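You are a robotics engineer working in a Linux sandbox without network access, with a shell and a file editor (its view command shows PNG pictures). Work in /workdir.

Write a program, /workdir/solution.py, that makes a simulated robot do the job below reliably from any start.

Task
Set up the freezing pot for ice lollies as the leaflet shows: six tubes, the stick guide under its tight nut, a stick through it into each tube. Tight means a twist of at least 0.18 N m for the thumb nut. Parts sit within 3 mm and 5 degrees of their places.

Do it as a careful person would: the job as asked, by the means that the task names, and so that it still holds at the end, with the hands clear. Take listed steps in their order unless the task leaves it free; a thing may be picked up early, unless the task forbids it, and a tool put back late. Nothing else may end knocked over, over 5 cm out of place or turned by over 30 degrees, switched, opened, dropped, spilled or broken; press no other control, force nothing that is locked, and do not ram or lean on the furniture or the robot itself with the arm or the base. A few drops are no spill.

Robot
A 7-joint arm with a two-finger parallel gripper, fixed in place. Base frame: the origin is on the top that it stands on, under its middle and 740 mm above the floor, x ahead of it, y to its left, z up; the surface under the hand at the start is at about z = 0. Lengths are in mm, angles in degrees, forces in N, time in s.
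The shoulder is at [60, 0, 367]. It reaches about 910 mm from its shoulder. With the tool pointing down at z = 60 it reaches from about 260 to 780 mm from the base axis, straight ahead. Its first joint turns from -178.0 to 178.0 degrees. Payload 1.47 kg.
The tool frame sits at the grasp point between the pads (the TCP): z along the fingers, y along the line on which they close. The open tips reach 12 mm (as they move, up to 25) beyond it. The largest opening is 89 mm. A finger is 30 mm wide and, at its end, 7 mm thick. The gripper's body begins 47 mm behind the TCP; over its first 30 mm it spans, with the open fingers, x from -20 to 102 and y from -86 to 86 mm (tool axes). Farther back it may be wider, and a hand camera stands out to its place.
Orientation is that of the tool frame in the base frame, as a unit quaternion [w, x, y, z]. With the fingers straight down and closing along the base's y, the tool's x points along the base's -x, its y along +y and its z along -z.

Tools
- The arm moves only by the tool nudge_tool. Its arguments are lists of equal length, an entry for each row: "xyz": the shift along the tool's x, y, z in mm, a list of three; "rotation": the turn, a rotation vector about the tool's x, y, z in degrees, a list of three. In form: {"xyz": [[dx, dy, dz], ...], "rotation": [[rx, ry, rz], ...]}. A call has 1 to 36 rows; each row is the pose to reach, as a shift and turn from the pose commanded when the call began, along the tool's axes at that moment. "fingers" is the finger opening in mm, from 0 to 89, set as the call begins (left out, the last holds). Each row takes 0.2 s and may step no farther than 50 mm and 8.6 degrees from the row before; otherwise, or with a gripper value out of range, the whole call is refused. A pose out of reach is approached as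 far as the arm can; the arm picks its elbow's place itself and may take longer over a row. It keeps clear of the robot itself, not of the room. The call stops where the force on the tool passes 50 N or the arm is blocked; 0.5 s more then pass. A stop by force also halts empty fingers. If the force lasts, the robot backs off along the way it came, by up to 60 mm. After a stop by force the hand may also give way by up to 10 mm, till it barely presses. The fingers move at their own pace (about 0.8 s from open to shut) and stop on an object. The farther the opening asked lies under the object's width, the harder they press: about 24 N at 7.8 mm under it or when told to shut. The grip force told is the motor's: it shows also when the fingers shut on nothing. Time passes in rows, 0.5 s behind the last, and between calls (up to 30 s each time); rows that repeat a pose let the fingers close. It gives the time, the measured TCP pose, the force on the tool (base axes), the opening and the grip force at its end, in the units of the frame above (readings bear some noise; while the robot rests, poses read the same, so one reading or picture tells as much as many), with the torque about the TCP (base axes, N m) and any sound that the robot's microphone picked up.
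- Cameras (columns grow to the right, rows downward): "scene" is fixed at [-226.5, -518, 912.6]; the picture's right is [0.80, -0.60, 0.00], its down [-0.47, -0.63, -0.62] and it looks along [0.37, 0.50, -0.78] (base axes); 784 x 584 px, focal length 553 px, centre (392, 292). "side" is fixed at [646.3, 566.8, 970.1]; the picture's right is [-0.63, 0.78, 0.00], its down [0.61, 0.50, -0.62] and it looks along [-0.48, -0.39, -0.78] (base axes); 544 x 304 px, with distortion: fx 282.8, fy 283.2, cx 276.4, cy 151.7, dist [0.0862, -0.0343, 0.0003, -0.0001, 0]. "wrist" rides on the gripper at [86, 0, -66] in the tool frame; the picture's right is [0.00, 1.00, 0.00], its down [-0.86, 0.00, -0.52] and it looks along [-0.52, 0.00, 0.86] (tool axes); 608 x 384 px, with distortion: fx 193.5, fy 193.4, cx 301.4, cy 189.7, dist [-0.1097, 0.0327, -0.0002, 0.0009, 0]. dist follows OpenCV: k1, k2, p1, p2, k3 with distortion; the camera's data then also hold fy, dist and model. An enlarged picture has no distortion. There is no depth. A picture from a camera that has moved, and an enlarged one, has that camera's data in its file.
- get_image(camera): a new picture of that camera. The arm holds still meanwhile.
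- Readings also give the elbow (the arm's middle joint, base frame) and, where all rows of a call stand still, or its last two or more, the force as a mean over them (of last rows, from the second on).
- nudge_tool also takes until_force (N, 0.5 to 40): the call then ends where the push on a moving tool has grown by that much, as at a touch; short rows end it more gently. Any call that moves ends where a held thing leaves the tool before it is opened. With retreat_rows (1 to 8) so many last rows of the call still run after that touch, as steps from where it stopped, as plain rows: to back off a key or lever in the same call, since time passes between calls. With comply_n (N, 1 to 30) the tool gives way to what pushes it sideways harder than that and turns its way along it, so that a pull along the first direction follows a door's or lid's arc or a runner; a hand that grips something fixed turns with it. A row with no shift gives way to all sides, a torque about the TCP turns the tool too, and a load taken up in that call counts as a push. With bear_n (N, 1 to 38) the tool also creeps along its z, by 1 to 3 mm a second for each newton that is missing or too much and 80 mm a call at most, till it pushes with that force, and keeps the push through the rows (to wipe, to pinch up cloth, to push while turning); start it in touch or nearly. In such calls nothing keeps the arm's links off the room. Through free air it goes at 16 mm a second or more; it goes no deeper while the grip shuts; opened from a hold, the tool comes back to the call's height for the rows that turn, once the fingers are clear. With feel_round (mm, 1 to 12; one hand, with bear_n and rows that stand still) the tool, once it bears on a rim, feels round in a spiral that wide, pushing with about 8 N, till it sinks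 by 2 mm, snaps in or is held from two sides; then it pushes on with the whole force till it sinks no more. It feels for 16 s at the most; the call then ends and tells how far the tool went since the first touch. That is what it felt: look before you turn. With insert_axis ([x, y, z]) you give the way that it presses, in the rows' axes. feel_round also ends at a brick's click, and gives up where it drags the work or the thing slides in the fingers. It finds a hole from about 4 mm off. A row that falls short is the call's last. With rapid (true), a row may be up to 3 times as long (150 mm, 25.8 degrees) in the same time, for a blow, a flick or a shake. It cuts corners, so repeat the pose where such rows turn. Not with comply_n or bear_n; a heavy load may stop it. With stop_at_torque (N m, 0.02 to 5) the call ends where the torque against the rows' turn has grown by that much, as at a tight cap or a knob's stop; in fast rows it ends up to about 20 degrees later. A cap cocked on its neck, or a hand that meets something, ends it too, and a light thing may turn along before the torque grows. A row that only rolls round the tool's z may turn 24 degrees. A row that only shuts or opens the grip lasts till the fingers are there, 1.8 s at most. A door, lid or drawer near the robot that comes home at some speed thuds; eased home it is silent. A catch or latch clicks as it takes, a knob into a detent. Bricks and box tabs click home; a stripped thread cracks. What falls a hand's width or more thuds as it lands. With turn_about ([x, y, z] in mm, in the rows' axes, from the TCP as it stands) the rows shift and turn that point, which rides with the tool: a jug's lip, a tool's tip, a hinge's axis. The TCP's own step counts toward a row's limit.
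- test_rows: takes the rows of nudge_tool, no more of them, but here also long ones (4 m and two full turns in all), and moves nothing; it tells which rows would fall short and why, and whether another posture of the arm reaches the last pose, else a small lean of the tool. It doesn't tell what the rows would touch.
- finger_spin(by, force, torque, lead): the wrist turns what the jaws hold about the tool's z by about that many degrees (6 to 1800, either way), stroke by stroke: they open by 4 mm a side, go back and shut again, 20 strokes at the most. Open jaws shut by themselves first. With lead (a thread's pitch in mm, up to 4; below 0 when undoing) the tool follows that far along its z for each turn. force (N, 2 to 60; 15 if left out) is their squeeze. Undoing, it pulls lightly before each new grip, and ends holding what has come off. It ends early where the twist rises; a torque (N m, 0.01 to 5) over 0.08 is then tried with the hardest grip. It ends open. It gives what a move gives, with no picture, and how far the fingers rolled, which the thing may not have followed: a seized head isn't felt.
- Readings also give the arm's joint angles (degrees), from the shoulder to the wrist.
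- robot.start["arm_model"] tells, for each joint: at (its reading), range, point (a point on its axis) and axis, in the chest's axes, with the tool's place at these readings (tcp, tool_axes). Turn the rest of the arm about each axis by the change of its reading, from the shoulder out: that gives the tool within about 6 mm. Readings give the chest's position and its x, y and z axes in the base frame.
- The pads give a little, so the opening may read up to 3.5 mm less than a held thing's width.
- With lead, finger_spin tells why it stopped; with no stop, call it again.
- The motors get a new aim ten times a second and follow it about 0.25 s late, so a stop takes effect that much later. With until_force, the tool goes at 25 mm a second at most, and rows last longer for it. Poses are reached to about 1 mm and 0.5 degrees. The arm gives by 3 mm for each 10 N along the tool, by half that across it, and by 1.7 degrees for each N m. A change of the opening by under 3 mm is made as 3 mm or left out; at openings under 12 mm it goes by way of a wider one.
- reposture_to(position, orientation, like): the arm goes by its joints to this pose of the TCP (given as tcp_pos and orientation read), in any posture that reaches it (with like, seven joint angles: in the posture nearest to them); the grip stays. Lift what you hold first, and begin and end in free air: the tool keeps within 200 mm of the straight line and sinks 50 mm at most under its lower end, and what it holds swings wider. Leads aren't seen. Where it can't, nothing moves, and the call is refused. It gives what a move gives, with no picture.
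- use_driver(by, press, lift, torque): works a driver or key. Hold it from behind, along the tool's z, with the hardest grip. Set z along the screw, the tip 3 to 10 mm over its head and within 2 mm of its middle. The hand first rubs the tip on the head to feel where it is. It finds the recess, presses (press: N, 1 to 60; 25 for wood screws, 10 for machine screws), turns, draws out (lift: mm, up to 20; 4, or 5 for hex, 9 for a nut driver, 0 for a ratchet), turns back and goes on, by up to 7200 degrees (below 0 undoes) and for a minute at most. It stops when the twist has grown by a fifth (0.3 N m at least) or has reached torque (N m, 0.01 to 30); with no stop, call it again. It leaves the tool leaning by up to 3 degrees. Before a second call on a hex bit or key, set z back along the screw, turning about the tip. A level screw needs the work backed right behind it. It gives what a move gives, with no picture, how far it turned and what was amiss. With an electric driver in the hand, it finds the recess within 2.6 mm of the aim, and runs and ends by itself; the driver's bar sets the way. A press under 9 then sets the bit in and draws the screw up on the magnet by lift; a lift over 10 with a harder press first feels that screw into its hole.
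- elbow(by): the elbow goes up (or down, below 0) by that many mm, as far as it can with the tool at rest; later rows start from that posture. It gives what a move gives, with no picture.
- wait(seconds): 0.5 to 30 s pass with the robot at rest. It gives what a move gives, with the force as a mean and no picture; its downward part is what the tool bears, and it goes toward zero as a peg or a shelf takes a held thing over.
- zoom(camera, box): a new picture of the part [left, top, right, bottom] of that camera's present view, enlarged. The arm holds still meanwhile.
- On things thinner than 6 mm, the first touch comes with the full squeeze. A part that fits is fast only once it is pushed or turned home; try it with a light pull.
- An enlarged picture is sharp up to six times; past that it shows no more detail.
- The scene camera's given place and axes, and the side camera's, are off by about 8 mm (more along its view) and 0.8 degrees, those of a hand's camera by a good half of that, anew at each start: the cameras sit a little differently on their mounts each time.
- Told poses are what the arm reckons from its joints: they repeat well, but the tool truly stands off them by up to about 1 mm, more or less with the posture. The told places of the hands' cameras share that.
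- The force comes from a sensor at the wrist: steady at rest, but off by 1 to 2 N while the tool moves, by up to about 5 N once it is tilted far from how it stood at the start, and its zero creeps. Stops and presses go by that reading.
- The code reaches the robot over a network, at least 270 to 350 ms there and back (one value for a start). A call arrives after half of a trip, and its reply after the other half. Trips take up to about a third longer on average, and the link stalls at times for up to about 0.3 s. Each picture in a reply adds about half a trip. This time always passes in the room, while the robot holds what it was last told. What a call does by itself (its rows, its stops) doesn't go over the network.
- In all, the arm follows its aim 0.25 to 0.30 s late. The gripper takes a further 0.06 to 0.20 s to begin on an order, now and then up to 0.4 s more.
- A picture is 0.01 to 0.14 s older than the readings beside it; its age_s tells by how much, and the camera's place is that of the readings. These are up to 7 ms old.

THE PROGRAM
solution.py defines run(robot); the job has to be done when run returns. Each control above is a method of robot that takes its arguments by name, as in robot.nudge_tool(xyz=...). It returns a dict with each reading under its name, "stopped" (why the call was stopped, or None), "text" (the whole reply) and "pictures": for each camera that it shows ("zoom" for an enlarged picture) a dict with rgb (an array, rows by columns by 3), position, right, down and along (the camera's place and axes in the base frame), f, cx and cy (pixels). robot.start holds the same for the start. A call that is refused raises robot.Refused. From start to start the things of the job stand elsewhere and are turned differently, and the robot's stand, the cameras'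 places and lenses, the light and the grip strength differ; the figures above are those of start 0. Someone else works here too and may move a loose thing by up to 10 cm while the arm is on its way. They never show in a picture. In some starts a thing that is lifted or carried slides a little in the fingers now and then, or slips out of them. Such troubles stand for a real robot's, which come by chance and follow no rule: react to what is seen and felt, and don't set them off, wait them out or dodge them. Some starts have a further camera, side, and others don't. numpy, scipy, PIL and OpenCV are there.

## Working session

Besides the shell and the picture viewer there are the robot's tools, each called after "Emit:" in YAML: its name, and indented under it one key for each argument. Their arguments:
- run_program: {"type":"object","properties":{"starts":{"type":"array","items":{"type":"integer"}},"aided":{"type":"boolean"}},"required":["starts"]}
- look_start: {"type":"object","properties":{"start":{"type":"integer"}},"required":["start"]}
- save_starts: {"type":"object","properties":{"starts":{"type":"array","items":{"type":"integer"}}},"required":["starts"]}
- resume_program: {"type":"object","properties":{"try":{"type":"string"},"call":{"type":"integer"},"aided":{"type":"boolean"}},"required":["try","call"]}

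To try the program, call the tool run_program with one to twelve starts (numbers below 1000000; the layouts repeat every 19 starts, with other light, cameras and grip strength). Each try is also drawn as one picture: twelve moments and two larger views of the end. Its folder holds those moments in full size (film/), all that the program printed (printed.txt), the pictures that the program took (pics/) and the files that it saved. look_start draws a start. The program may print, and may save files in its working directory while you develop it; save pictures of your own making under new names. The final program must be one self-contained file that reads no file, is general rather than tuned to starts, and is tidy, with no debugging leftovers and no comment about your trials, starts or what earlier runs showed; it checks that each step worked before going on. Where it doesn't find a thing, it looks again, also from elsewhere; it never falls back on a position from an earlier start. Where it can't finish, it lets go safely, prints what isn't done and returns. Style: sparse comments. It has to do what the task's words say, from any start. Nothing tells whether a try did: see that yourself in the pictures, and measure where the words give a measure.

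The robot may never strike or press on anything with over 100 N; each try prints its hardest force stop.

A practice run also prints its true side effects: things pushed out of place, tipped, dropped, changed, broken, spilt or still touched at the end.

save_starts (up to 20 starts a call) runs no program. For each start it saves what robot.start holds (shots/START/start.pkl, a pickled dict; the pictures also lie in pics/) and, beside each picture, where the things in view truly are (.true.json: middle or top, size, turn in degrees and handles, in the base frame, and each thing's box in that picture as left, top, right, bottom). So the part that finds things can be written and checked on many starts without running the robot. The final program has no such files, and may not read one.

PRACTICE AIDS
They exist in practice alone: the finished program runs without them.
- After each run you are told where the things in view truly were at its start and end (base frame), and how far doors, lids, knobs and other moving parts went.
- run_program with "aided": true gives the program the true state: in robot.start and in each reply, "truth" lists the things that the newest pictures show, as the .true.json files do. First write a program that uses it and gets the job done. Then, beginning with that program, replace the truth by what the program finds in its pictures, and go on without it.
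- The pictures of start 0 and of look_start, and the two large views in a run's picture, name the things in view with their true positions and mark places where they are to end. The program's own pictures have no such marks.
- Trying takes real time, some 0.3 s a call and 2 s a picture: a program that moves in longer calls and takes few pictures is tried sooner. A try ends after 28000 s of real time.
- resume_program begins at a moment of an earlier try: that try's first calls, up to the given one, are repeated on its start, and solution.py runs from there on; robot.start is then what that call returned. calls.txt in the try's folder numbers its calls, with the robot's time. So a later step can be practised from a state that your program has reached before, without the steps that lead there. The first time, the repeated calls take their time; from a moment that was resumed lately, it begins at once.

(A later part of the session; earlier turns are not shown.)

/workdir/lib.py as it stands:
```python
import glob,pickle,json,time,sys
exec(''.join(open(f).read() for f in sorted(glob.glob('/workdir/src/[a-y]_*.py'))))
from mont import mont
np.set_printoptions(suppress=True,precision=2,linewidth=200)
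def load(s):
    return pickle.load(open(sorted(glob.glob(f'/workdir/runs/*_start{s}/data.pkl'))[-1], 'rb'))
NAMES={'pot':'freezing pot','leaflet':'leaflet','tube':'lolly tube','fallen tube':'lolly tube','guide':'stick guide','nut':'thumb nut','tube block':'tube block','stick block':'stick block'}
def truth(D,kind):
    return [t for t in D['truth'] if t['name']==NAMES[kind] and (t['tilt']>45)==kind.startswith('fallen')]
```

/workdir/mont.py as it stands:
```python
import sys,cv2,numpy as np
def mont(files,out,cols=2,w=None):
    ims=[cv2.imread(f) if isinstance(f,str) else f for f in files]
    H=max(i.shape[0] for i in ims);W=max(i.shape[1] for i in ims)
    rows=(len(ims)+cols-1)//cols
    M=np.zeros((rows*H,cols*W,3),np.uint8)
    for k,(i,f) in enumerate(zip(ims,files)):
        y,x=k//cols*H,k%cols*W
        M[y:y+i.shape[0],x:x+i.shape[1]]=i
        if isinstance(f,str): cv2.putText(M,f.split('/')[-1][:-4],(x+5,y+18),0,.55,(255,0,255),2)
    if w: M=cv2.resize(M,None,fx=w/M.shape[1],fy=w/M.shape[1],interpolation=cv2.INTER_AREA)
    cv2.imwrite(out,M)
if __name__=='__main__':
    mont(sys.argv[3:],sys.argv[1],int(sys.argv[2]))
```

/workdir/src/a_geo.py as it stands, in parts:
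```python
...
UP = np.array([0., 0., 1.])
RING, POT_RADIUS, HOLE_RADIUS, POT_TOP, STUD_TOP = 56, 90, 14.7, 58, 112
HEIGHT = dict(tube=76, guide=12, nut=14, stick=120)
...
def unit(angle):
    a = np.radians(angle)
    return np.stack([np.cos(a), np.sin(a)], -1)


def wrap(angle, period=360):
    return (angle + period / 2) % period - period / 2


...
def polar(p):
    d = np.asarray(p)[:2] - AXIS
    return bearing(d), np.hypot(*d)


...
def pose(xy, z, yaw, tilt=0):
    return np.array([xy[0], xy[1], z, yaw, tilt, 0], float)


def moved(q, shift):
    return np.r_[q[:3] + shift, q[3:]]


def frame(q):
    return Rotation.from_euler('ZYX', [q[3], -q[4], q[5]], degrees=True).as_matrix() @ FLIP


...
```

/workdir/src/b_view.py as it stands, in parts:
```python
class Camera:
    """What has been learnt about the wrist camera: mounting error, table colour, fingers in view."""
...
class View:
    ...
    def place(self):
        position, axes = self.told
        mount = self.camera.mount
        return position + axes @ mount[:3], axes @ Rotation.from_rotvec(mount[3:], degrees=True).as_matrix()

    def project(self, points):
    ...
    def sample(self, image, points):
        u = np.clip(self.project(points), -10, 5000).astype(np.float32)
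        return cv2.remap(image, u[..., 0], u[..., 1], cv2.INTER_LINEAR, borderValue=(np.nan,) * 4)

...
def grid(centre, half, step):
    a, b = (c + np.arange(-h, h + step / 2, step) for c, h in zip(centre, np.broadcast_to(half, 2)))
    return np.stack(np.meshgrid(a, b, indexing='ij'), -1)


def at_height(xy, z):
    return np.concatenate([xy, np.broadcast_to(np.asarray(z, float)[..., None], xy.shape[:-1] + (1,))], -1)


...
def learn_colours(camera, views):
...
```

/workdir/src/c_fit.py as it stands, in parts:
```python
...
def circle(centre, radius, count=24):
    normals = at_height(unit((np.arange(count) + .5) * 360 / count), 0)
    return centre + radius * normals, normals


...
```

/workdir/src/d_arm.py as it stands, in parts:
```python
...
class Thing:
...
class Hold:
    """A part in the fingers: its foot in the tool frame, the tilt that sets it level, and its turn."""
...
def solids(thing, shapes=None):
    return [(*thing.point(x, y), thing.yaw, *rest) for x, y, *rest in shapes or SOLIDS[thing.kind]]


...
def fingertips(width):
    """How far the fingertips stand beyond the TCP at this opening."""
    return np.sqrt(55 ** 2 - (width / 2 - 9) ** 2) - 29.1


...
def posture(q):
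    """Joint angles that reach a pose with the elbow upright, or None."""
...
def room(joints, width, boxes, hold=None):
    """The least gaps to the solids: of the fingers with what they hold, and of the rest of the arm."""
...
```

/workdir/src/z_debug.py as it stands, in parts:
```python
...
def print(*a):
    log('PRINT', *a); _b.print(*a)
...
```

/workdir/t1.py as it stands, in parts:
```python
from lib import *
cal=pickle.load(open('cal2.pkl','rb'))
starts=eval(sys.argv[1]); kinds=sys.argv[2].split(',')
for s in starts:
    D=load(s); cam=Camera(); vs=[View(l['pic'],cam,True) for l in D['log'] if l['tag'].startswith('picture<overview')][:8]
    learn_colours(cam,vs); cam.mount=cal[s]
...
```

View /tmp/a.png

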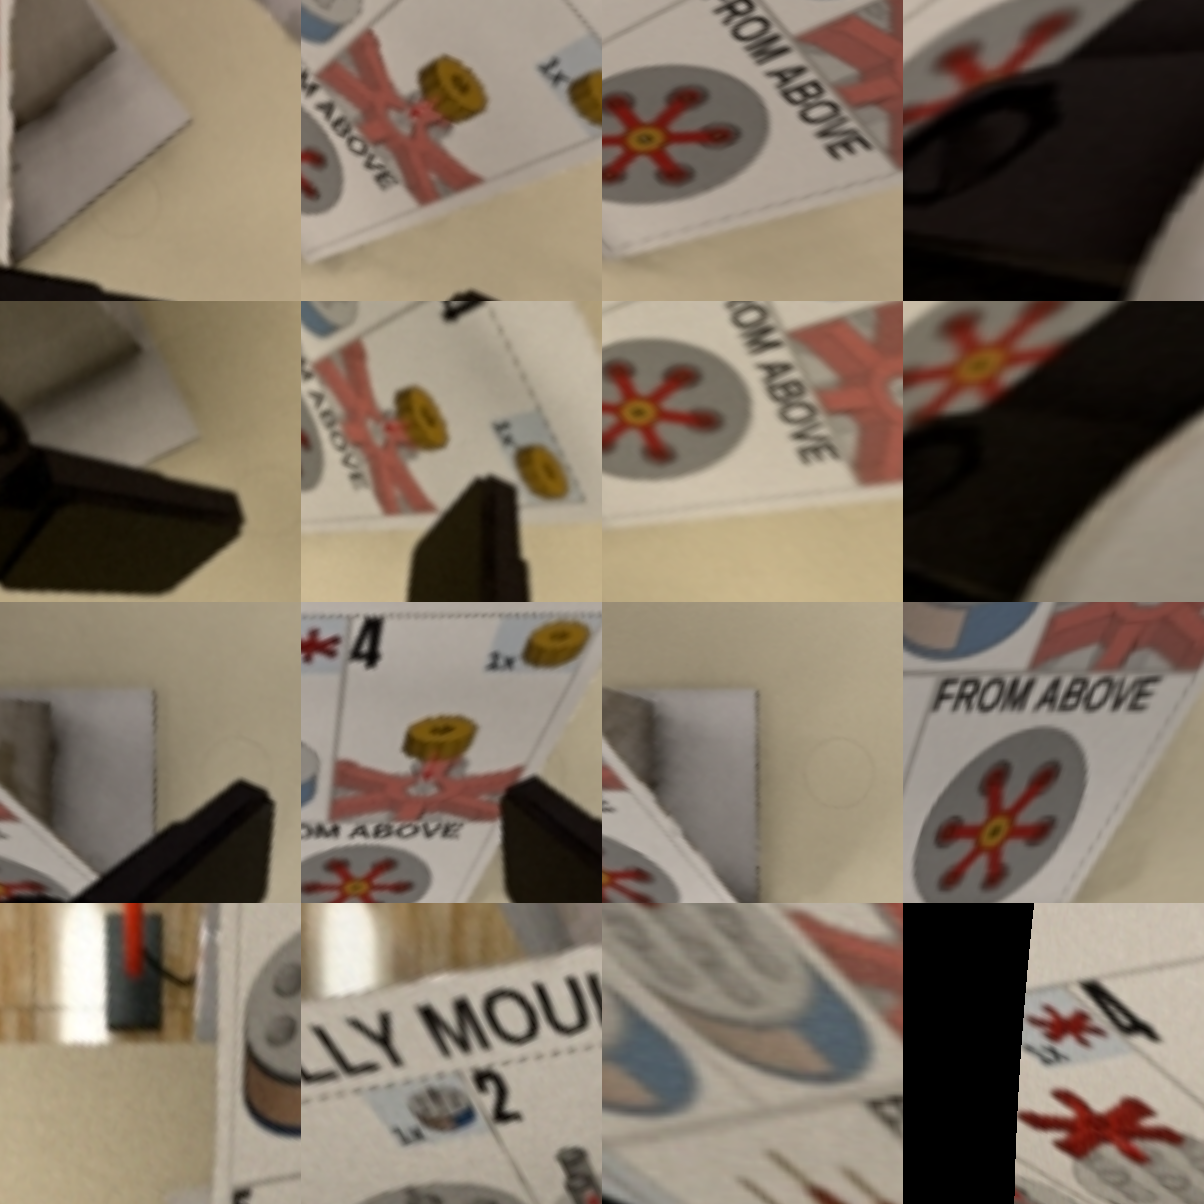

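```bash
cd /workdir && grep -n "^rel\|^tight\|nut_touch" runs/012_start18/log.txt | cut -c1-170 | (head -8; echo ...; tail -42); ls runs/012_start18; grep -m1 -n "as much as" runs/012_start18/log.txt | cut -c1-500
```

```text
116:nut_touch_z [('freezing pot', [402.0, 38.0, 56.0], -63.0, 0), ('stick guide', [401.0, 38.0, 92.0], 177.0, 0), ('thumb nut', [402.0, 38.0, 112.0], -24.0, 0)]
117:rel 160 [401.3, 38.5, 131.8, -53.6, -0.2, -0.1] [-2.8, 0.5, 1.1] [0.06, 0.02, 0.04] 32.3 None
118:rel 0 [402.4, 38.1, 131.7, -53.6, -0.3, -0.0] [0.4, -0.1, 0.3] [0.03, 0.07, 0.01] 41.6 None
119:rel -160 [402.0, 38.1, 131.6, 106.8, -0.1, 0.1] [0.4, -0.2, 0.4] [0.04, 0.06, 0.01] 41.6 None
120:rel 0 [401.6, 38.0, 131.5, 106.6, -0.1, 0.2] [-1.0, -0.6, 0.5] [0.04, 0.08, 0.0] 32.3 None
121:rel 160 [401.6, 37.8, 131.0, -53.6, -0.3, -0.0] [-0.1, 0.1, 0.0] [0.01, 0.02, 0.01] 32.3 None
122:rel 0 [401.6, 38.2, 130.7, -53.5, -0.1, -0.1] [0.4, 0.2, -0.1] [-0.02, 0.07, 0.01] 41.9 None
123:rel -160 [402.1, 38.3, 131.7, 106.6, -0.1, -0.1] [0.5, -0.1, 0.1] [0.03, 0.08, -0.01] 41.9 None
...
t [('freezing pot', [402.0, 38.0, 56.0], -63.0, 0), ('stick guide', [401.0, 38.0, 91.0], 177.0, 0), ('thumb nut', [402.0, 38.0, 104.0], -33.0, 0)]
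194:rel 2 [402.2, 37.9, 123.8, -8.7, 0.1, 0.0] [0.4, -0.7, 0.2] [0.24, 0.06, 0.11] 32.7 None
195:tight [('freezing pot', [402.0, 38.0, 56.0], -63.0, 0), ('stick guide', [401.0, 38.0, 91.0], 177.0, 0), ('thumb nut', [402.0, 38.0, 104.0], -33.0, 0)]
196:rel 2 [402.3, 37.8, 123.8, -10.8, 0.2, 0.0] [1.3, -0.2, 0.2] [0.17, 0.13, 0.1] 32.7 None
197:tight [('freezing pot', [402.0, 38.0, 56.0], -63.0, 0), ('stick guide', [401.0, 38.0, 91.0], 177.0, 0), ('thumb nut', [402.0, 38.0, 104.0], -33.0, 0)]
198:rel 2 [402.2, 37.8, 123.8, -13.0, 0.1, 0.0] [0.3, -0.1, 0.8] [-0.17, 0.08, 0.03] 32.3 None
199:tight [('freezing pot', [402.0, 38.0, 56.0], -63.0, 0), ('stick guide', [401.0, 38.0, 91.0], 177.0, 0), ('thumb nut', [402.0, 38.0, 104.0], -33.0, 0)]
200:rel 2 [402.3, 37.8, 123.8, -14.9, 0.2, 0.0] [0.5, 0.3, 0.0] [-0.18, 0.06, 0.0] 32.3 None
201:tight [('freezing pot', [402.0, 38.0, 56.0], -63.0, 0), ('stick guide', [401.0, 38.0, 91.0], 177.0, 0), ('thumb nut', [402.0, 38.0, 104.0], -33.0, 0)]
203:tight [('freezing pot', [402.0, 38.0, 56.0], -63.0, 0), ('stick guide', [401.0, 38.0, 91.0], 177.0, 0), ('thumb nut', [402.0, 38.0, 104.0], -33.0, 0)]
calls.txt
data.pkl
film
film.png
log.txt
pics
printed.txt
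solution.py
16:go [427.4, -11.9, 85.0, 66.3, 0.0, 0.0] err [0.4, 0.3, 8.3, 0.1, -0.0, 0.2] F [0.4, 0.2, 0.5] T [-0.02, 0.09, 0.01] w 25.7 25.1 stopped in row 16: the force on the tool changed by as much as was asked; the commanded pose now lies on the row's line, as far along as the tool got [-1, 12, 0, 150, 0, 18, -69] []
```

```bash
cd /workdir && ls shots | tr '\n' ' '; ls shots/0 shots/0/pics; cat summ.py | head -30; python - <<'EOF'
import pickle
D=pickle.load(open('/workdir/runs/012_start18/data.pkl','rb'))
print(D['truth'][:3])
print([l['tag'] for l in D['log']])
EOF
```

```text
0 1 10 11 12 13 14 15 16 17 18 19 2 20 21 22 23 24 25 26 27 28 29 3 30 31 32 33 34 35 36 37 38 4 5 6 7 8 9 shots/0:
pics
start.pkl

shots/0/pics:
000_scene.json
000_scene.png
000_scene.true.json
000_side.json
000_side.png
000_side.true.json
000_wrist.json
000_wrist.png
000_wrist.true.json
import json,glob,pickle,sys
for s in map(int,sys.argv[1:]):
    T={}
    for c in ['scene','wrist','side']:
        try: t=json.load(open(f'shots/{s}/pics/000_{c}.true.json'))
        except: continue
        for th in t['things']:
            T[(th['name'],tuple(th['centre']))]=th
    d=pickle.load(open(f'shots/{s}/start.pkl','rb'))
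    print('---',s,d['tcp_pos'],d['orientation'],d['joint angles'],d['chest position'],list(d['pictures']), d['pictures']['scene']['position'], d['pictures']['scene']['f'],d['pictures']['wrist']['f'])
    for k,th in sorted(T.items()):
        if th['name']=='bamboo stick': continue
        print('  ',th['name'],th['centre'],th['size'],th['yaw'],th['tilt'],th['foot_top_z'],{a:b for a,b in th.items() if a not in('name','centre','size','yaw','tilt','foot_top_z','box')})
    print('   sticks',[(th['centre'],th['size'][2],th['tilt']) for k,th in sorted(T.items()) if th['name']=='bamboo stick'])
[{'name': 'freezing pot', 'centre': [402.0, 38.0, 56.0], 'size': [180.0, 180.0, 112.0], 'yaw': -63.0, 'tilt': 0, 'foot_top_z': [0.0, 112.0]}, {'name': 'lolly tube', 'centre': [546.0, 280.0, 38.0], 'size': [26.0, 26.0, 76.0], 'yaw': -6.0, 'tilt': 0, 'foot_top_z': [0.0, 76.0]}, {'name': 'lolly tube', 'centre': [617.0, -36.0, 38.0], 'size': [26.0, 26.0, 76.0], 'yaw': 100.0, 'tilt': 0, 'foot_top_z': [0.0, 76.0]}]
['outer', 'outer', 'outer', 'nut_touch_z', 'tight', 'tight', 'tight', 'tight', 'tight', 'tight', 'tight', 'tight', 'tight', 'tight', 'tight', 'tight', 'tight', 'tight', 'tight', 'tight', 'tight', 'stick_z', 'stick_in', 'stick_in_z', 'stick_over', 'stick_over_z', 'stick_z', 'stick_in', 'stick_in_z', 'stick_over', 'stick_over_z', 'end', 'end_z']
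```

```bash
cd /workdir && grep -n "^rel\|^tight" runs/012_start18/log.txt | sed -n '46,82p' | sed -E "s/tight.*thumb nut', /      nut /" | cut -c1-230
```

```text
162:rel 0 [402.5, 38.0, 125.7, -53.4, -0.3, -0.2] [0.5, -0.2, 0.4] [0.04, 0.06, 0.01] 42.2 None
163:rel -160 [402.1, 37.8, 125.3, 106.6, -0.1, 0.1] [0.2, 0.0, -0.4] [0.02, 0.04, 0.01] 41.9 None
164:rel 0 [401.8, 38.1, 125.0, 106.5, -0.1, 0.1] [-0.3, -0.2, 0.5] [0.01, 0.07, -0.01] 32.0 None
165:rel 160 [401.7, 38.4, 124.6, -53.7, -0.1, 0.1] [0.4, 0.4, 0.7] [-0.03, 0.1, 0.01] 32.0 None
166:rel 0 [401.7, 38.4, 124.6, -53.7, -0.1, 0.1] [0.4, 0.3, 0.3] [-0.04, 0.07, 0.0] 41.6 None
167:rel -160 [401.9, 38.6, 124.5, 106.7, 0.0, 0.0] [0.4, 0.1, -0.2] [-0.02, 0.06, 0.01] 41.6 None
168:rel 0 [401.8, 38.5, 124.5, 106.4, -0.1, 0.1] [-0.4, -0.1, 0.2] [-0.03, 0.09, 0.02] 32.7 None
169:rel 160 [402.2, 38.4, 124.2, 16.6, 0.0, 0.1] [0.4, 0.6, 0.4] [0.09, 0.12, -0.24] 32.0 stopped in row 10: the torque grew by the amount asked; the commanded pose is now the measured one
170:rel 2 [402.2, 38.4, 124.2, 15.5, 0.0, 0.1] [0.7, -0.5, 0.0] [0.06, 0.06, 0.33] 32.0 None
171:      nut [402.0, 38.0, 104.0], -29.0, 0)]
172:rel 2 [402.3, 38.0, 124.0, 13.6, 0.0, 0.0] [0.6, -0.4, 0.6] [0.13, 0.1, 0.37] 32.0 None
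173:      nut [402.0, 38.0, 104.0], -31.0, 0)]
174:rel 2 [402.3, 38.0, 124.0, 11.5, 0.0, 0.0] [0.8, -0.8, 0.0] [0.09, 0.1, 0.37] 32.0 None
175:      nut [402.0, 38.0, 104.0], -32.0, 0)]
176:rel 2 [402.5, 38.0, 124.0, 9.5, 0.0, 0.0] [1.1, -0.6, -0.2] [0.19, 0.08, 0.36] 32.0 None
177:      nut [402.0, 38.0, 104.0], -33.0, 0)]
178:rel 2 [402.4, 38.0, 124.0, 7.7, 0.1, -0.0] [0.6, -0.9, 0.4] [-0.09, 0.06, 0.3] 32.3 None
179:      nut [402.0, 38.0, 104.0], -33.0, 0)]
180:rel 2 [402.5, 38.0, 124.0, 5.5, 0.1, -0.0] [0.7, -0.2, 0.1] [0.15, 0.06, 0.29] 32.3 None
181:      nut [402.0, 38.0, 104.0], -33.0, 0)]
182:rel 2 [402.6, 38.0, 123.9, 3.6, 0.1, -0.0] [1.0, -0.3, 0.2] [-0.08, 0.07, 0.29] 32.7 None
183:      nut [402.0, 38.0, 104.0], -33.0, 0)]
184:rel 2 [402.5, 37.9, 123.9, 1.1, 0.1, -0.0] [0.4, -0.7, 0.1] [-0.06, 0.03, 0.24] 32.7 None
185:      nut [402.0, 38.0, 104.0], -33.0, 0)]
186:rel 2 [402.7, 37.9, 123.9, -0.9, 0.1, -0.1] [0.9, -0.7, 0.0] [0.19, 0.03, 0.21] 32.7 None
187:      nut [402.0, 38.0, 104.0], -33.0, 0)]
188:rel 2 [402.2, 37.9, 123.9, -2.7, 0.1, -0.1] [0.7, -1.0, 0.5] [-0.15, 0.02, 0.06] 32.7 None
189:      nut [402.0, 38.0, 104.0], -33.0, 0)]
190:rel 2 [402.2, 37.9, 123.8, -4.7, 0.1, 0.0] [0.7, -0.5, 0.3] [-0.09, 0.08, 0.14] 32.7 None
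191:      nut [402.0, 38.0, 104.0], -33.0, 0)]
192:rel 2 [402.3, 37.9, 123.8, -6.5, 0.1, 0.0] [0.5, -0.7, 0.0] [-0.07, 0.03, 0.06] 32.7 None
193:      nut [402.0, 38.0, 104.0], -33.0, 0)]
194:rel 2 [402.2, 37.9, 123.8, -8.7, 0.1, 0.0] [0.4, -0.7, 0.2] [0.24, 0.06, 0.11] 32.7 None
195:      nut [402.0, 38.0, 104.0], -33.0, 0)]
196:rel 2 [402.3, 37.8, 123.8, -10.8, 0.2, 0.0] [1.3, -0.2, 0.2] [0.17, 0.13, 0.1] 32.7 None
197:      nut [402.0, 38.0, 104.0], -33.0, 0)]
198:rel 2 [402.2, 37.8, 123.8, -13.0, 0.1, 0.0] [0.3, -0.1, 0.8] [-0.17, 0.08, 0.03] 32.3 None
```

```bash
cd /workdir && cat > t6.py <<'EOF'
from lib import *
cal=pickle.load(open('cal2.pkl','rb')); old=pickle.load(open('cal.pkl','rb'))
ims=[]
for s in 38,40,0,2:
    D=load(s); cam=Camera(); vs=[View(l['pic'],cam,True) for l in D['log'] if l['tag'].startswith(('picture<overview','outer','inner'))][:8]
    learn_colours(cam,vs); cam.mount=cal[s] if s in cal else old[s][6:]
    t=truth(D,'fallen tube')[0]; c=np.array(t['centre'][:2]); h=t['yaw']+90; print(s,c,h)
    if s<30: vs=[View(l['pic'],cam) for l in D['log'] if np.hypot(*(l['tcp'][:2]-c))<150 and l['tag'] not in('outer','inner')]
    n=0
    for v in vs:
        u=v.project(np.r_[c,13]); eye=v.place()[0]
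        if not(0<u[0]<v.rgb.shape[1] and 0<u[1]<v.rgb.shape[0]): continue
        r=70*v.focal[0]/np.linalg.norm(eye-np.r_[c,13])
        im=cv2.warpAffine(v.rgb,np.array([[125/r,0,125-u[0]*125/r],[0,125/r,125-u[1]*125/r]]),(250,250),flags=cv2.INTER_CUBIC).clip(0,255)[...,::-1].astype(np.uint8).copy()
        for sg in 1,-1:
            e=np.r_[c+sg*38*unit(h),13]; face=(eye-e)[:2]@unit(h)*sg/np.linalg.norm(eye-e)
            p=(v.project(e)-u)*125/r+125; cv2.circle(im,tuple(p.astype(int).tolist()),2,(0,255,0) if sg>0 else (0,0,255),-1)
            if face>0: cv2.putText(im,f'{s} {sg} {face:.2f}',(3,15),0,.5,(255,0,255),1)
        ims.append(im); n+=1
        if n==6: break
    ims+=[np.zeros((250,250,3),np.uint8)]*(6-n)
mont(ims,'/tmp/a.png',6)
EOF
python t6.py
```

```text
38 [104. 332.] 170.0
40 [174.  52.] 235.0
0 [104. 332.] 170.0
2 [174.  53.] 235.0
```

View /tmp/a.png

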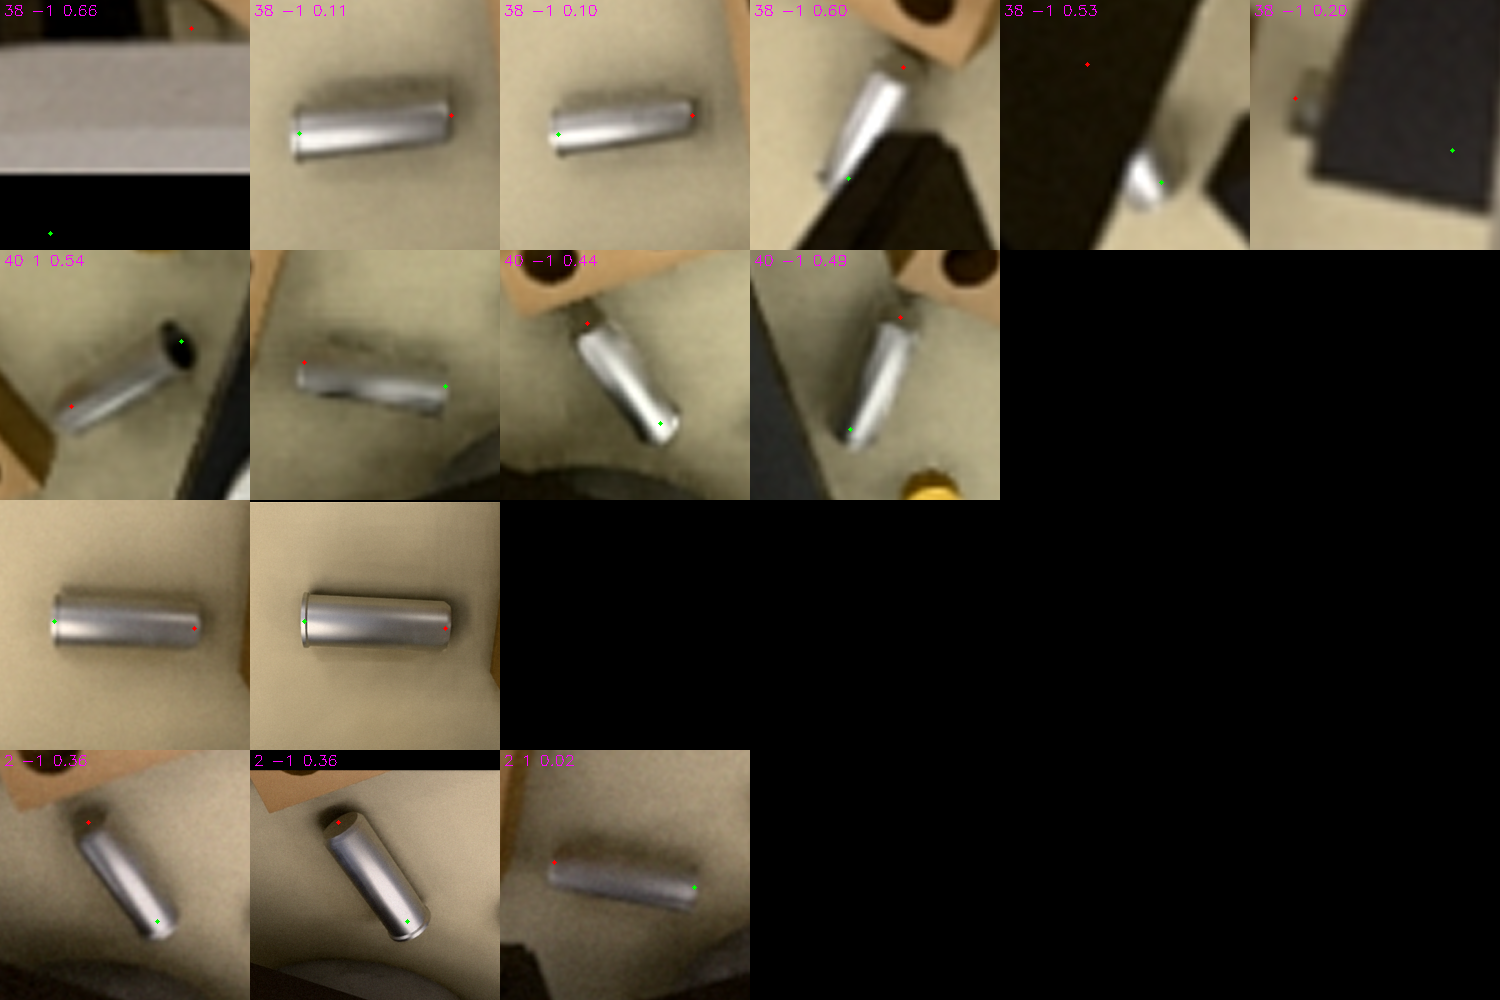

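```bash
cd /workdir && cat > src/d_plan.py <<'EOF'


# For each grip: the opening to come with, the width held, how deep the pads reach below the point taken.
GRIPS = {'tube': (44, 25.7, 20), 'fallen tube': (42, 25.7, 10.5), 'nut': (50, 32.3, 12), 'guide': (89, 76.8, 10.3),
         'eye': (36, 18.7, 10), 'stick': (20, 5.9, 26), 'fallen stick': (20, 5.9, 2.2)}
TILTS = (0, 10, -10, 20, -20, 30, -30, 45)
HOVER = 100


@dataclass
class Grasp:
    pose: np.ndarray
    hold: Hold
    grip: str


def grasp_at(thing, grip, point, yaw, tilt):
    """The grasp that has this point of a thing in the middle of the pads' part that meets it."""
    _, width, depth = GRIPS[grip]
    sine, cosine = abs(np.sin(np.radians(tilt))), np.cos(np.radians(tilt))
    span = min(32, depth / max(sine, 1e-6))
    inside = [(span / 2 - 16) * np.sign(tilt), 0, fingertips(width) - (depth - span * sine / 2) / cosine]
    q = pose(point, point[2], yaw, tilt)
    q = moved(q, -frame(q) @ inside)
    foot = np.r_[thing.xy, 8 if thing.kind == 'stick' else 0]
    return Grasp(q, Hold(thing.kind, (foot - q[:3]) @ frame(q), tilt, thing.yaw - yaw), grip)


def grasps(thing):
    """Groups of grasps, the plainest first."""
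    for tilt in TILTS:
        if thing.kind == 'guide':
            yaws = thing.yaw + np.arange(6) * 60
            if tilt == 0:
                yield [grasp_at(thing, 'guide', np.r_[thing.xy, 12], yaw, 0) for yaw in yaws]
            yield [grasp_at(thing, 'eye', np.r_[thing.xy + RING * unit(yaw), 12], yaw + turn, tilt)
                   for yaw in yaws for turn in (0, 180)]
        elif thing.kind.startswith('fallen'):
            point = np.r_[thing.xy, GRIPS[thing.kind][1] / 2]
            yield [grasp_at(thing, thing.kind, point, thing.yaw + turn, tilt) for turn in (0, 180)]
        else:
            point = np.r_[thing.xy, HEIGHT[thing.kind] + 8 * (thing.kind == 'stick')]
            yield [grasp_at(thing, thing.kind, point, yaw, tilt) for yaw in range(0, 360, 10)]


def raising_grasps(thing):
    """Grasps near the forward end of a lying part, from which tilting the hand stands it up."""
    kind = thing.kind.split()[1]
    point = np.r_[thing.point(HEIGHT[kind] / 2 - 17, 0), GRIPS[thing.kind][1] / 2]
    foot = np.r_[thing.point(-HEIGHT[kind] / 2, 0), point[2]]
    for turn, tilt, upright in (180, 50, -40), (0, -25, 65):
        q = grasp_at(thing, thing.kind, point, thing.yaw + turn, tilt).pose
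        yield [Grasp(q, Hold(kind, (foot - q[:3]) @ frame(q), upright), thing.kind)]


def merit(q, width, boxes, rise=HOVER):
    """How well the hand can go straight down to a pose: None if it cannot, else more is better."""
    joints, above = posture(q), posture(moved(q, rise * UP))
    if joints is None or above is None or np.abs(joints - above).max() > 70:
        return None
    fingers, body = room(joints, width, boxes)
    if fingers < 2 or body < 5:
        return None
    return min(fingers, 12) + min(body, 36) / 3 - abs(joints[6]) / 60 - abs(joints[4]) / 60


def ranked(options, rate):
    rated = [(rate(option), option) for option in options]
    return [option for score, option in sorted(rated, key=lambda r: -(r[0] or 0)) if score is not None]
EOF
cat > t7.py <<'EOF'
from lib import *
def layout(s):
    T={}
    for c in ['scene','wrist','side']:
        for k in (s,s+19):
            try: t=json.load(open(f'shots/{k}/pics/000_{c}.true.json'))
            except: continue
            for th in t['things']:
                if not any(n==th['name'] and np.hypot(*(np.array(p[:2])-th['centre'][:2]))<8 for n,p in T): T[(th['name'],tuple(th['centre']))]=th
    K={v:k for k,v in NAMES.items()}; K['lolly tube']='tube'; K['bamboo stick']='stick'
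    out=[]
    for th in T.values():
        k=K[th['name']]; yaw=th['yaw']
        if th['tilt']>45: k='fallen tube'; yaw+=90
        out.append(Thing(k,np.array(th['centre'][:2]),yaw))
    return out
if __name__=='__main__':
  for s in range(19):
    things=layout(s); o=[]
    for t in things:
        if t.kind in('pot','leaflet','tube block','stick block'): continue
        boxes=np.array(solids(Thing('stand',np.zeros(2)))+[b for u in things if u is not t for b in solids(u)],float)
        for group in grasps(t):
            r=ranked(group,lambda g: merit(g.pose,GRIPS[g.grip][0],boxes))
            if r: break
        if not r: o.append(f'{t.kind} NONE {t.xy}'); continue
        g=r[0]; f,b=room(posture(g.pose),GRIPS[g.grip][0],boxes)
        if g.pose[4] or f<8 or b<15 or g.grip=='eye': o.append(f'{g.grip} r{polar(t.xy)[1]:.0f} t{g.pose[4]:.0f} y{wrap(g.pose[3]-polar(t.xy)[0]):.0f} f{f:.0f} b{b:.0f} {posture(g.pose).round().astype(int).tolist()}'.replace(', ',','))
    print(s,len(things),' | '.join(o))
EOF
time python t7.py
```

```text
0 17 tube r199 t10 y-149 f23 b48 [40,-5,0,175,-15,20,165] | nut r123 t-30 y-17 f9 b31 [-18,17,0,168,14,25,-2]
1 17 tube r718 t10 y4 f88 b104 [-4,61,0,67,1,42,-5]
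2 16 fallen tube NONE [174.  53.] | stick r717 t10 y-5 f16 b47 [-35,56,0,68,-1,46,6] | stick r761 t20 y5 f16 b46 [-35,59,0,66,3,35,-7] | stick r712 t10 y2 f16 b47 [-32,55,0,71,0,45,-2] | stick r756 t20 y1 f16 b46 [-31,58,0,68,1,34,-2] | stick r754 t10 y-2 f17 b48 [-28,68,0,46,0,56,3] | nut r131 t-20 y-8 f13 b20 [-20,14,0,174,16,13,-6]
3 17 tube r763 t20 y-4 f73 b106 [15,65,0,64,-3,32,7] | eye r175 t0 y-6 f45 b48 [-10,19,0,172,0,-11,5]
4 17 tube r743 t10 y4 f41 b99 [66,68,0,53,1,49,-5] | eye r189 t0 y44 f73 b49 [-7,19,0,172,0,-11,-35]
5 17 eye r186 t0 y-7 f45 b21 [-65,20,0,170,0,-10,5]
6 16 tube r786 t20 y3 f136 b126 [-73,72,0,50,2,38,-5] | tube r754 t10 y-3 f56 b71 [-57,72,0,45,-1,52,4] | eye r170 t0 y-16 f65 b42 [-28,19,0,173,0,-12,12]
7 16 tube r813 t30 y0 f146 b122 [60,73,0,53,0,24,0] | tube r203 t10 y141 f29 b55 [48,-4,0,174,19,19,-160]
8 17 nut r234 t-10 y-37 f22 b20 [62,18,0,163,45,10,-3]
9 17 nut r715 t10 y-0 f171 b74 [20,67,0,66,0,37,1]
10 16 tube r742 t10 y4 f91 b91 [36,68,0,54,1,48,-5] | tube r719 t10 y0 f32 b59 [10,61,0,67,0,42,0] | eye r205 t0 y-25 f76 b73 [-8,20,0,168,0,-8,20]
11 16 
12 16 tube r173 t-10 y-4 f65 b66 [14,-9,0,179,2,20,2] | nut r294 t0 y21 f14 b13 [99,22,0,161,0,-3,-21]
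13 16 stick r184 t10 y139 f16 b47 [-44,-26,0,179,10,36,-152] | stick r219 t10 y-83 f18 b47 [-43,-23,0,179,-23,26,109] | stick r216 t10 y-90 f15 b47 [-26,-23,0,178,-22,27,114]
14 16 tube r729 t10 y3 f248 b128 [27,64,0,62,1,45,-4]
15 16 eye r133 t-10 y-14 f47 b34 [-7,16,0,170,44,5,-24]
16 17 tube r727 t10 y4 f38 b87 [16,63,0,63,1,44,-5] | stick r172 t20 y-109 f14 b44 [-66,-26,0,179,-25,42,145] | stick r188 t10 y135 f15 b46 [-99,-26,0,179,11,35,-149] | stick r215 t10 y88 f15 b47 [-83,-23,0,179,22,27,-113]
17 17 nut r119 t-30 y20 f13 b20 [-14,17,0,168,-17,25,3]
18 17 
real	0m12.088s
user	0m12.230s
sys	0m0.048s
```

```bash
cd /workdir && cat > t8.py <<'EOF'
from t7 import *
print([(j['range']) for j in pickle.load(open('shots/0/start.pkl','rb'))['arm_model']['joints']])
things=layout(2); t=[t for t in things if t.kind=='fallen tube'][0]
boxes=np.array(solids(Thing('stand',np.zeros(2)))+[b for u in things if u is not t for b in solids(u)],float)
print([(u.kind,u.xy,u.yaw) for u in things if np.hypot(*(u.xy-t.xy))<200])
for along in 0,20:
  for dy in 0,-12:
    for tilt in 0,-10,-20,-30:
        g=grasp_at(t,t.kind,np.r_[t.xy+along*unit(55),13],55+dy,tilt); j=posture(g.pose); j2=posture(moved(g.pose,100*UP))
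        print(along,dy,tilt,g.pose.round(),None if j is None else (j.round(),np.round(room(j,42,boxes))),None if j2 is None else j2.round())
EOF
python t8.py
```

```text
Traceback (most recent call last):
  File "/workdir/t8.py", line 2, in <module>
    print([(j['range']) for j in pickle.load(open('shots/0/start.pkl','rb'))['arm_model']['joints']])
                                 ~~~~~~~~~~~~~~~~~~~~~~~~~~~~~~~~~~~~~~~~~~~~~~~~~~~~~~~~^^^^^^^^^^
KeyError: 'joints'
```

```bash
cd /workdir && sed -i "2s/.*/print(str(pickle.load(open('shots\/0\/start.pkl','rb'))['arm_model'])[:1200])/" t8.py && python t8.py
```

```text
{'at': [-34.96, -11.7, -3.79, 123.97, -0.86, 67.59, 141.63], 'range': [[-175.0, 175.0], [-116.0, 118.0], [-175.0, 175.0], [-3.0, 181.0], [-175.0, 175.0], [-95.0, 178.0], [-175.0, 175.0]], 'point': [[60.0, 0.0, 0.0], [60.0, 0.0, 0.0], [11.3, 34.0, 286.9], [51.3, 1.8, 297.6], [322.2, -214.0, 239.4], [322.2, -214.0, 239.4], [381.9, -261.3, 142.5]], 'axis': [[0.0, 0.0, 1.0], [0.573, 0.8196, 0.0], [-0.1662, 0.1162, 0.9792], [0.6248, 0.7807, 0.0134], [0.7256, -0.5742, -0.3792], [0.6204, 0.7842, -0.0004], [0.0014, -0.0016, -1.0]], 'slides': [False, False, False, False, False, False, False], 'tcp': [382.2, -261.5, -7.3], 'tool_axes': [[-1.0, -0.0003, -0.0014], [-0.0003, 1.0, -0.0016], [0.0014, -0.0016, -1.0]]}
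[('tube', array([320., -58.]), -120.0), ('fallen tube', array([174.,  53.]), 235.0), ('nut', array([182., -49.]), 174.0), ('tube block', array([297.,  99.]), -45.0)]
0 0 0 [174.  53.  28.  55.   0.   0.] None None
0 0 -10 [176.  56.  31.  55. -10.   0.] None None
0 0 -20 [178.  58.  32.  55. -20.   0.] (array([ 22.,  14.,   0., 173., -48.,  14.,  16.]), array([-17.,   0.])) None
0 0 -30 [177.  57.  33.  55. -30.   0.] (array([ 33.,  17.,   0., 168., -25.,  26.,   4.]), array([-15.,  -0.])) [ 38. -17.   0. 172. -10.  54.  -9.]
0 -12 0 [174.  53.  28.  43.   0.   0.] None None
0 -12 -10 [176.  55.  31.  43. -10.   0.] None None
0 -12 -20 [179.  57.  32.  43. -20.   0.] (array([ 22.,  14.,   0., 174., -33.,  13.,  12.]), array([-7.,  9.])) [ 31. -29.   0. 179.  -5.  49.  -8.]
0 -12 -30 [178.  56.  33.  43. -30.   0.] (array([ 30.,  17.,   0., 167., -15.,  26.,   2.]), array([-2., -0.])) [ 33. -16.   0. 171.  -6.  54.  -5.]
20 0 0 [185.  69.  28.  55.   0.   0.] None None
20 0 -10 [187.  72.  31.  55. -10.   0.] None None
20 0 -20 [189.  75.  32.  55. -20.   0.] (array([ 28.,  14.,   0., 171., -36.,  15.,   9.]), array([-7., 12.])) [ 37. -24.   0. 176.  -8.  47. -11.]
20 0 -30 [188.  74.  33.  55. -30.   0.] (array([ 36.,  18.,   0., 165., -20.,  28.,   2.]), array([-3., -0.])) [ 40. -13.   0. 168.  -9.  54.  -8.]
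20 -12 0 [185.  69.  28.  43.   0.   0.] None None
20 -12 -10 [188.  72.  31.  43. -10.   0.] None None
20 -12 -20 [190.  74.  32.  43. -20.   0.] (array([ 28.,  14.,   0., 172., -21.,  15.,   6.]), array([ 5., 21.])) [ 33. -23.   0. 175.  -4.  48.  -6.]
20 -12 -30 [189.  73.  33.  43. -30.   0.] (array([ 33.,  18.,   0., 164., -11.,  28.,   1.]), array([10., -0.])) [ 35. -12.   0. 167.  -5.  54.  -4.]
```

```bash
cd /workdir && cat > t6.py <<'EOF'
from lib import *
print(np.ptp([pickle.load(open(f'shots/{s}/start.pkl','rb'))['chest position'] for s in range(39)],axis=0))
cal=pickle.load(open('cal2.pkl','rb'))
ims=[]
for s in range(38,48):
    D=load(s); cam=Camera(); vs=[View(l['pic'],cam,True) for l in D['log'] if l['tag'].startswith('picture<overview')][4:8]
    cam.mount=cal[s]
    cells=grid((40,20),(180,260),1.4)
    im=np.nan_to_num(np.nanmedian([v.sample(v.rgb,at_height(cells,100)) for v in vs],0))
    im=((im/255)**.6*255).astype(np.uint8)[...,::-1].copy()
    p=lambda x,y:(int((y+240)/1.4),int((x+140)/1.4))
    cv2.rectangle(im,p(-190,-137),p(140,227),(0,255,0),1)
    ims.append(im[::-1,::-1])
mont(ims,'/tmp/a.png',5,1800)
EOF
python t6.py 2>&1 | head -1
```

```text
[0.4 0.5 0.3]
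```

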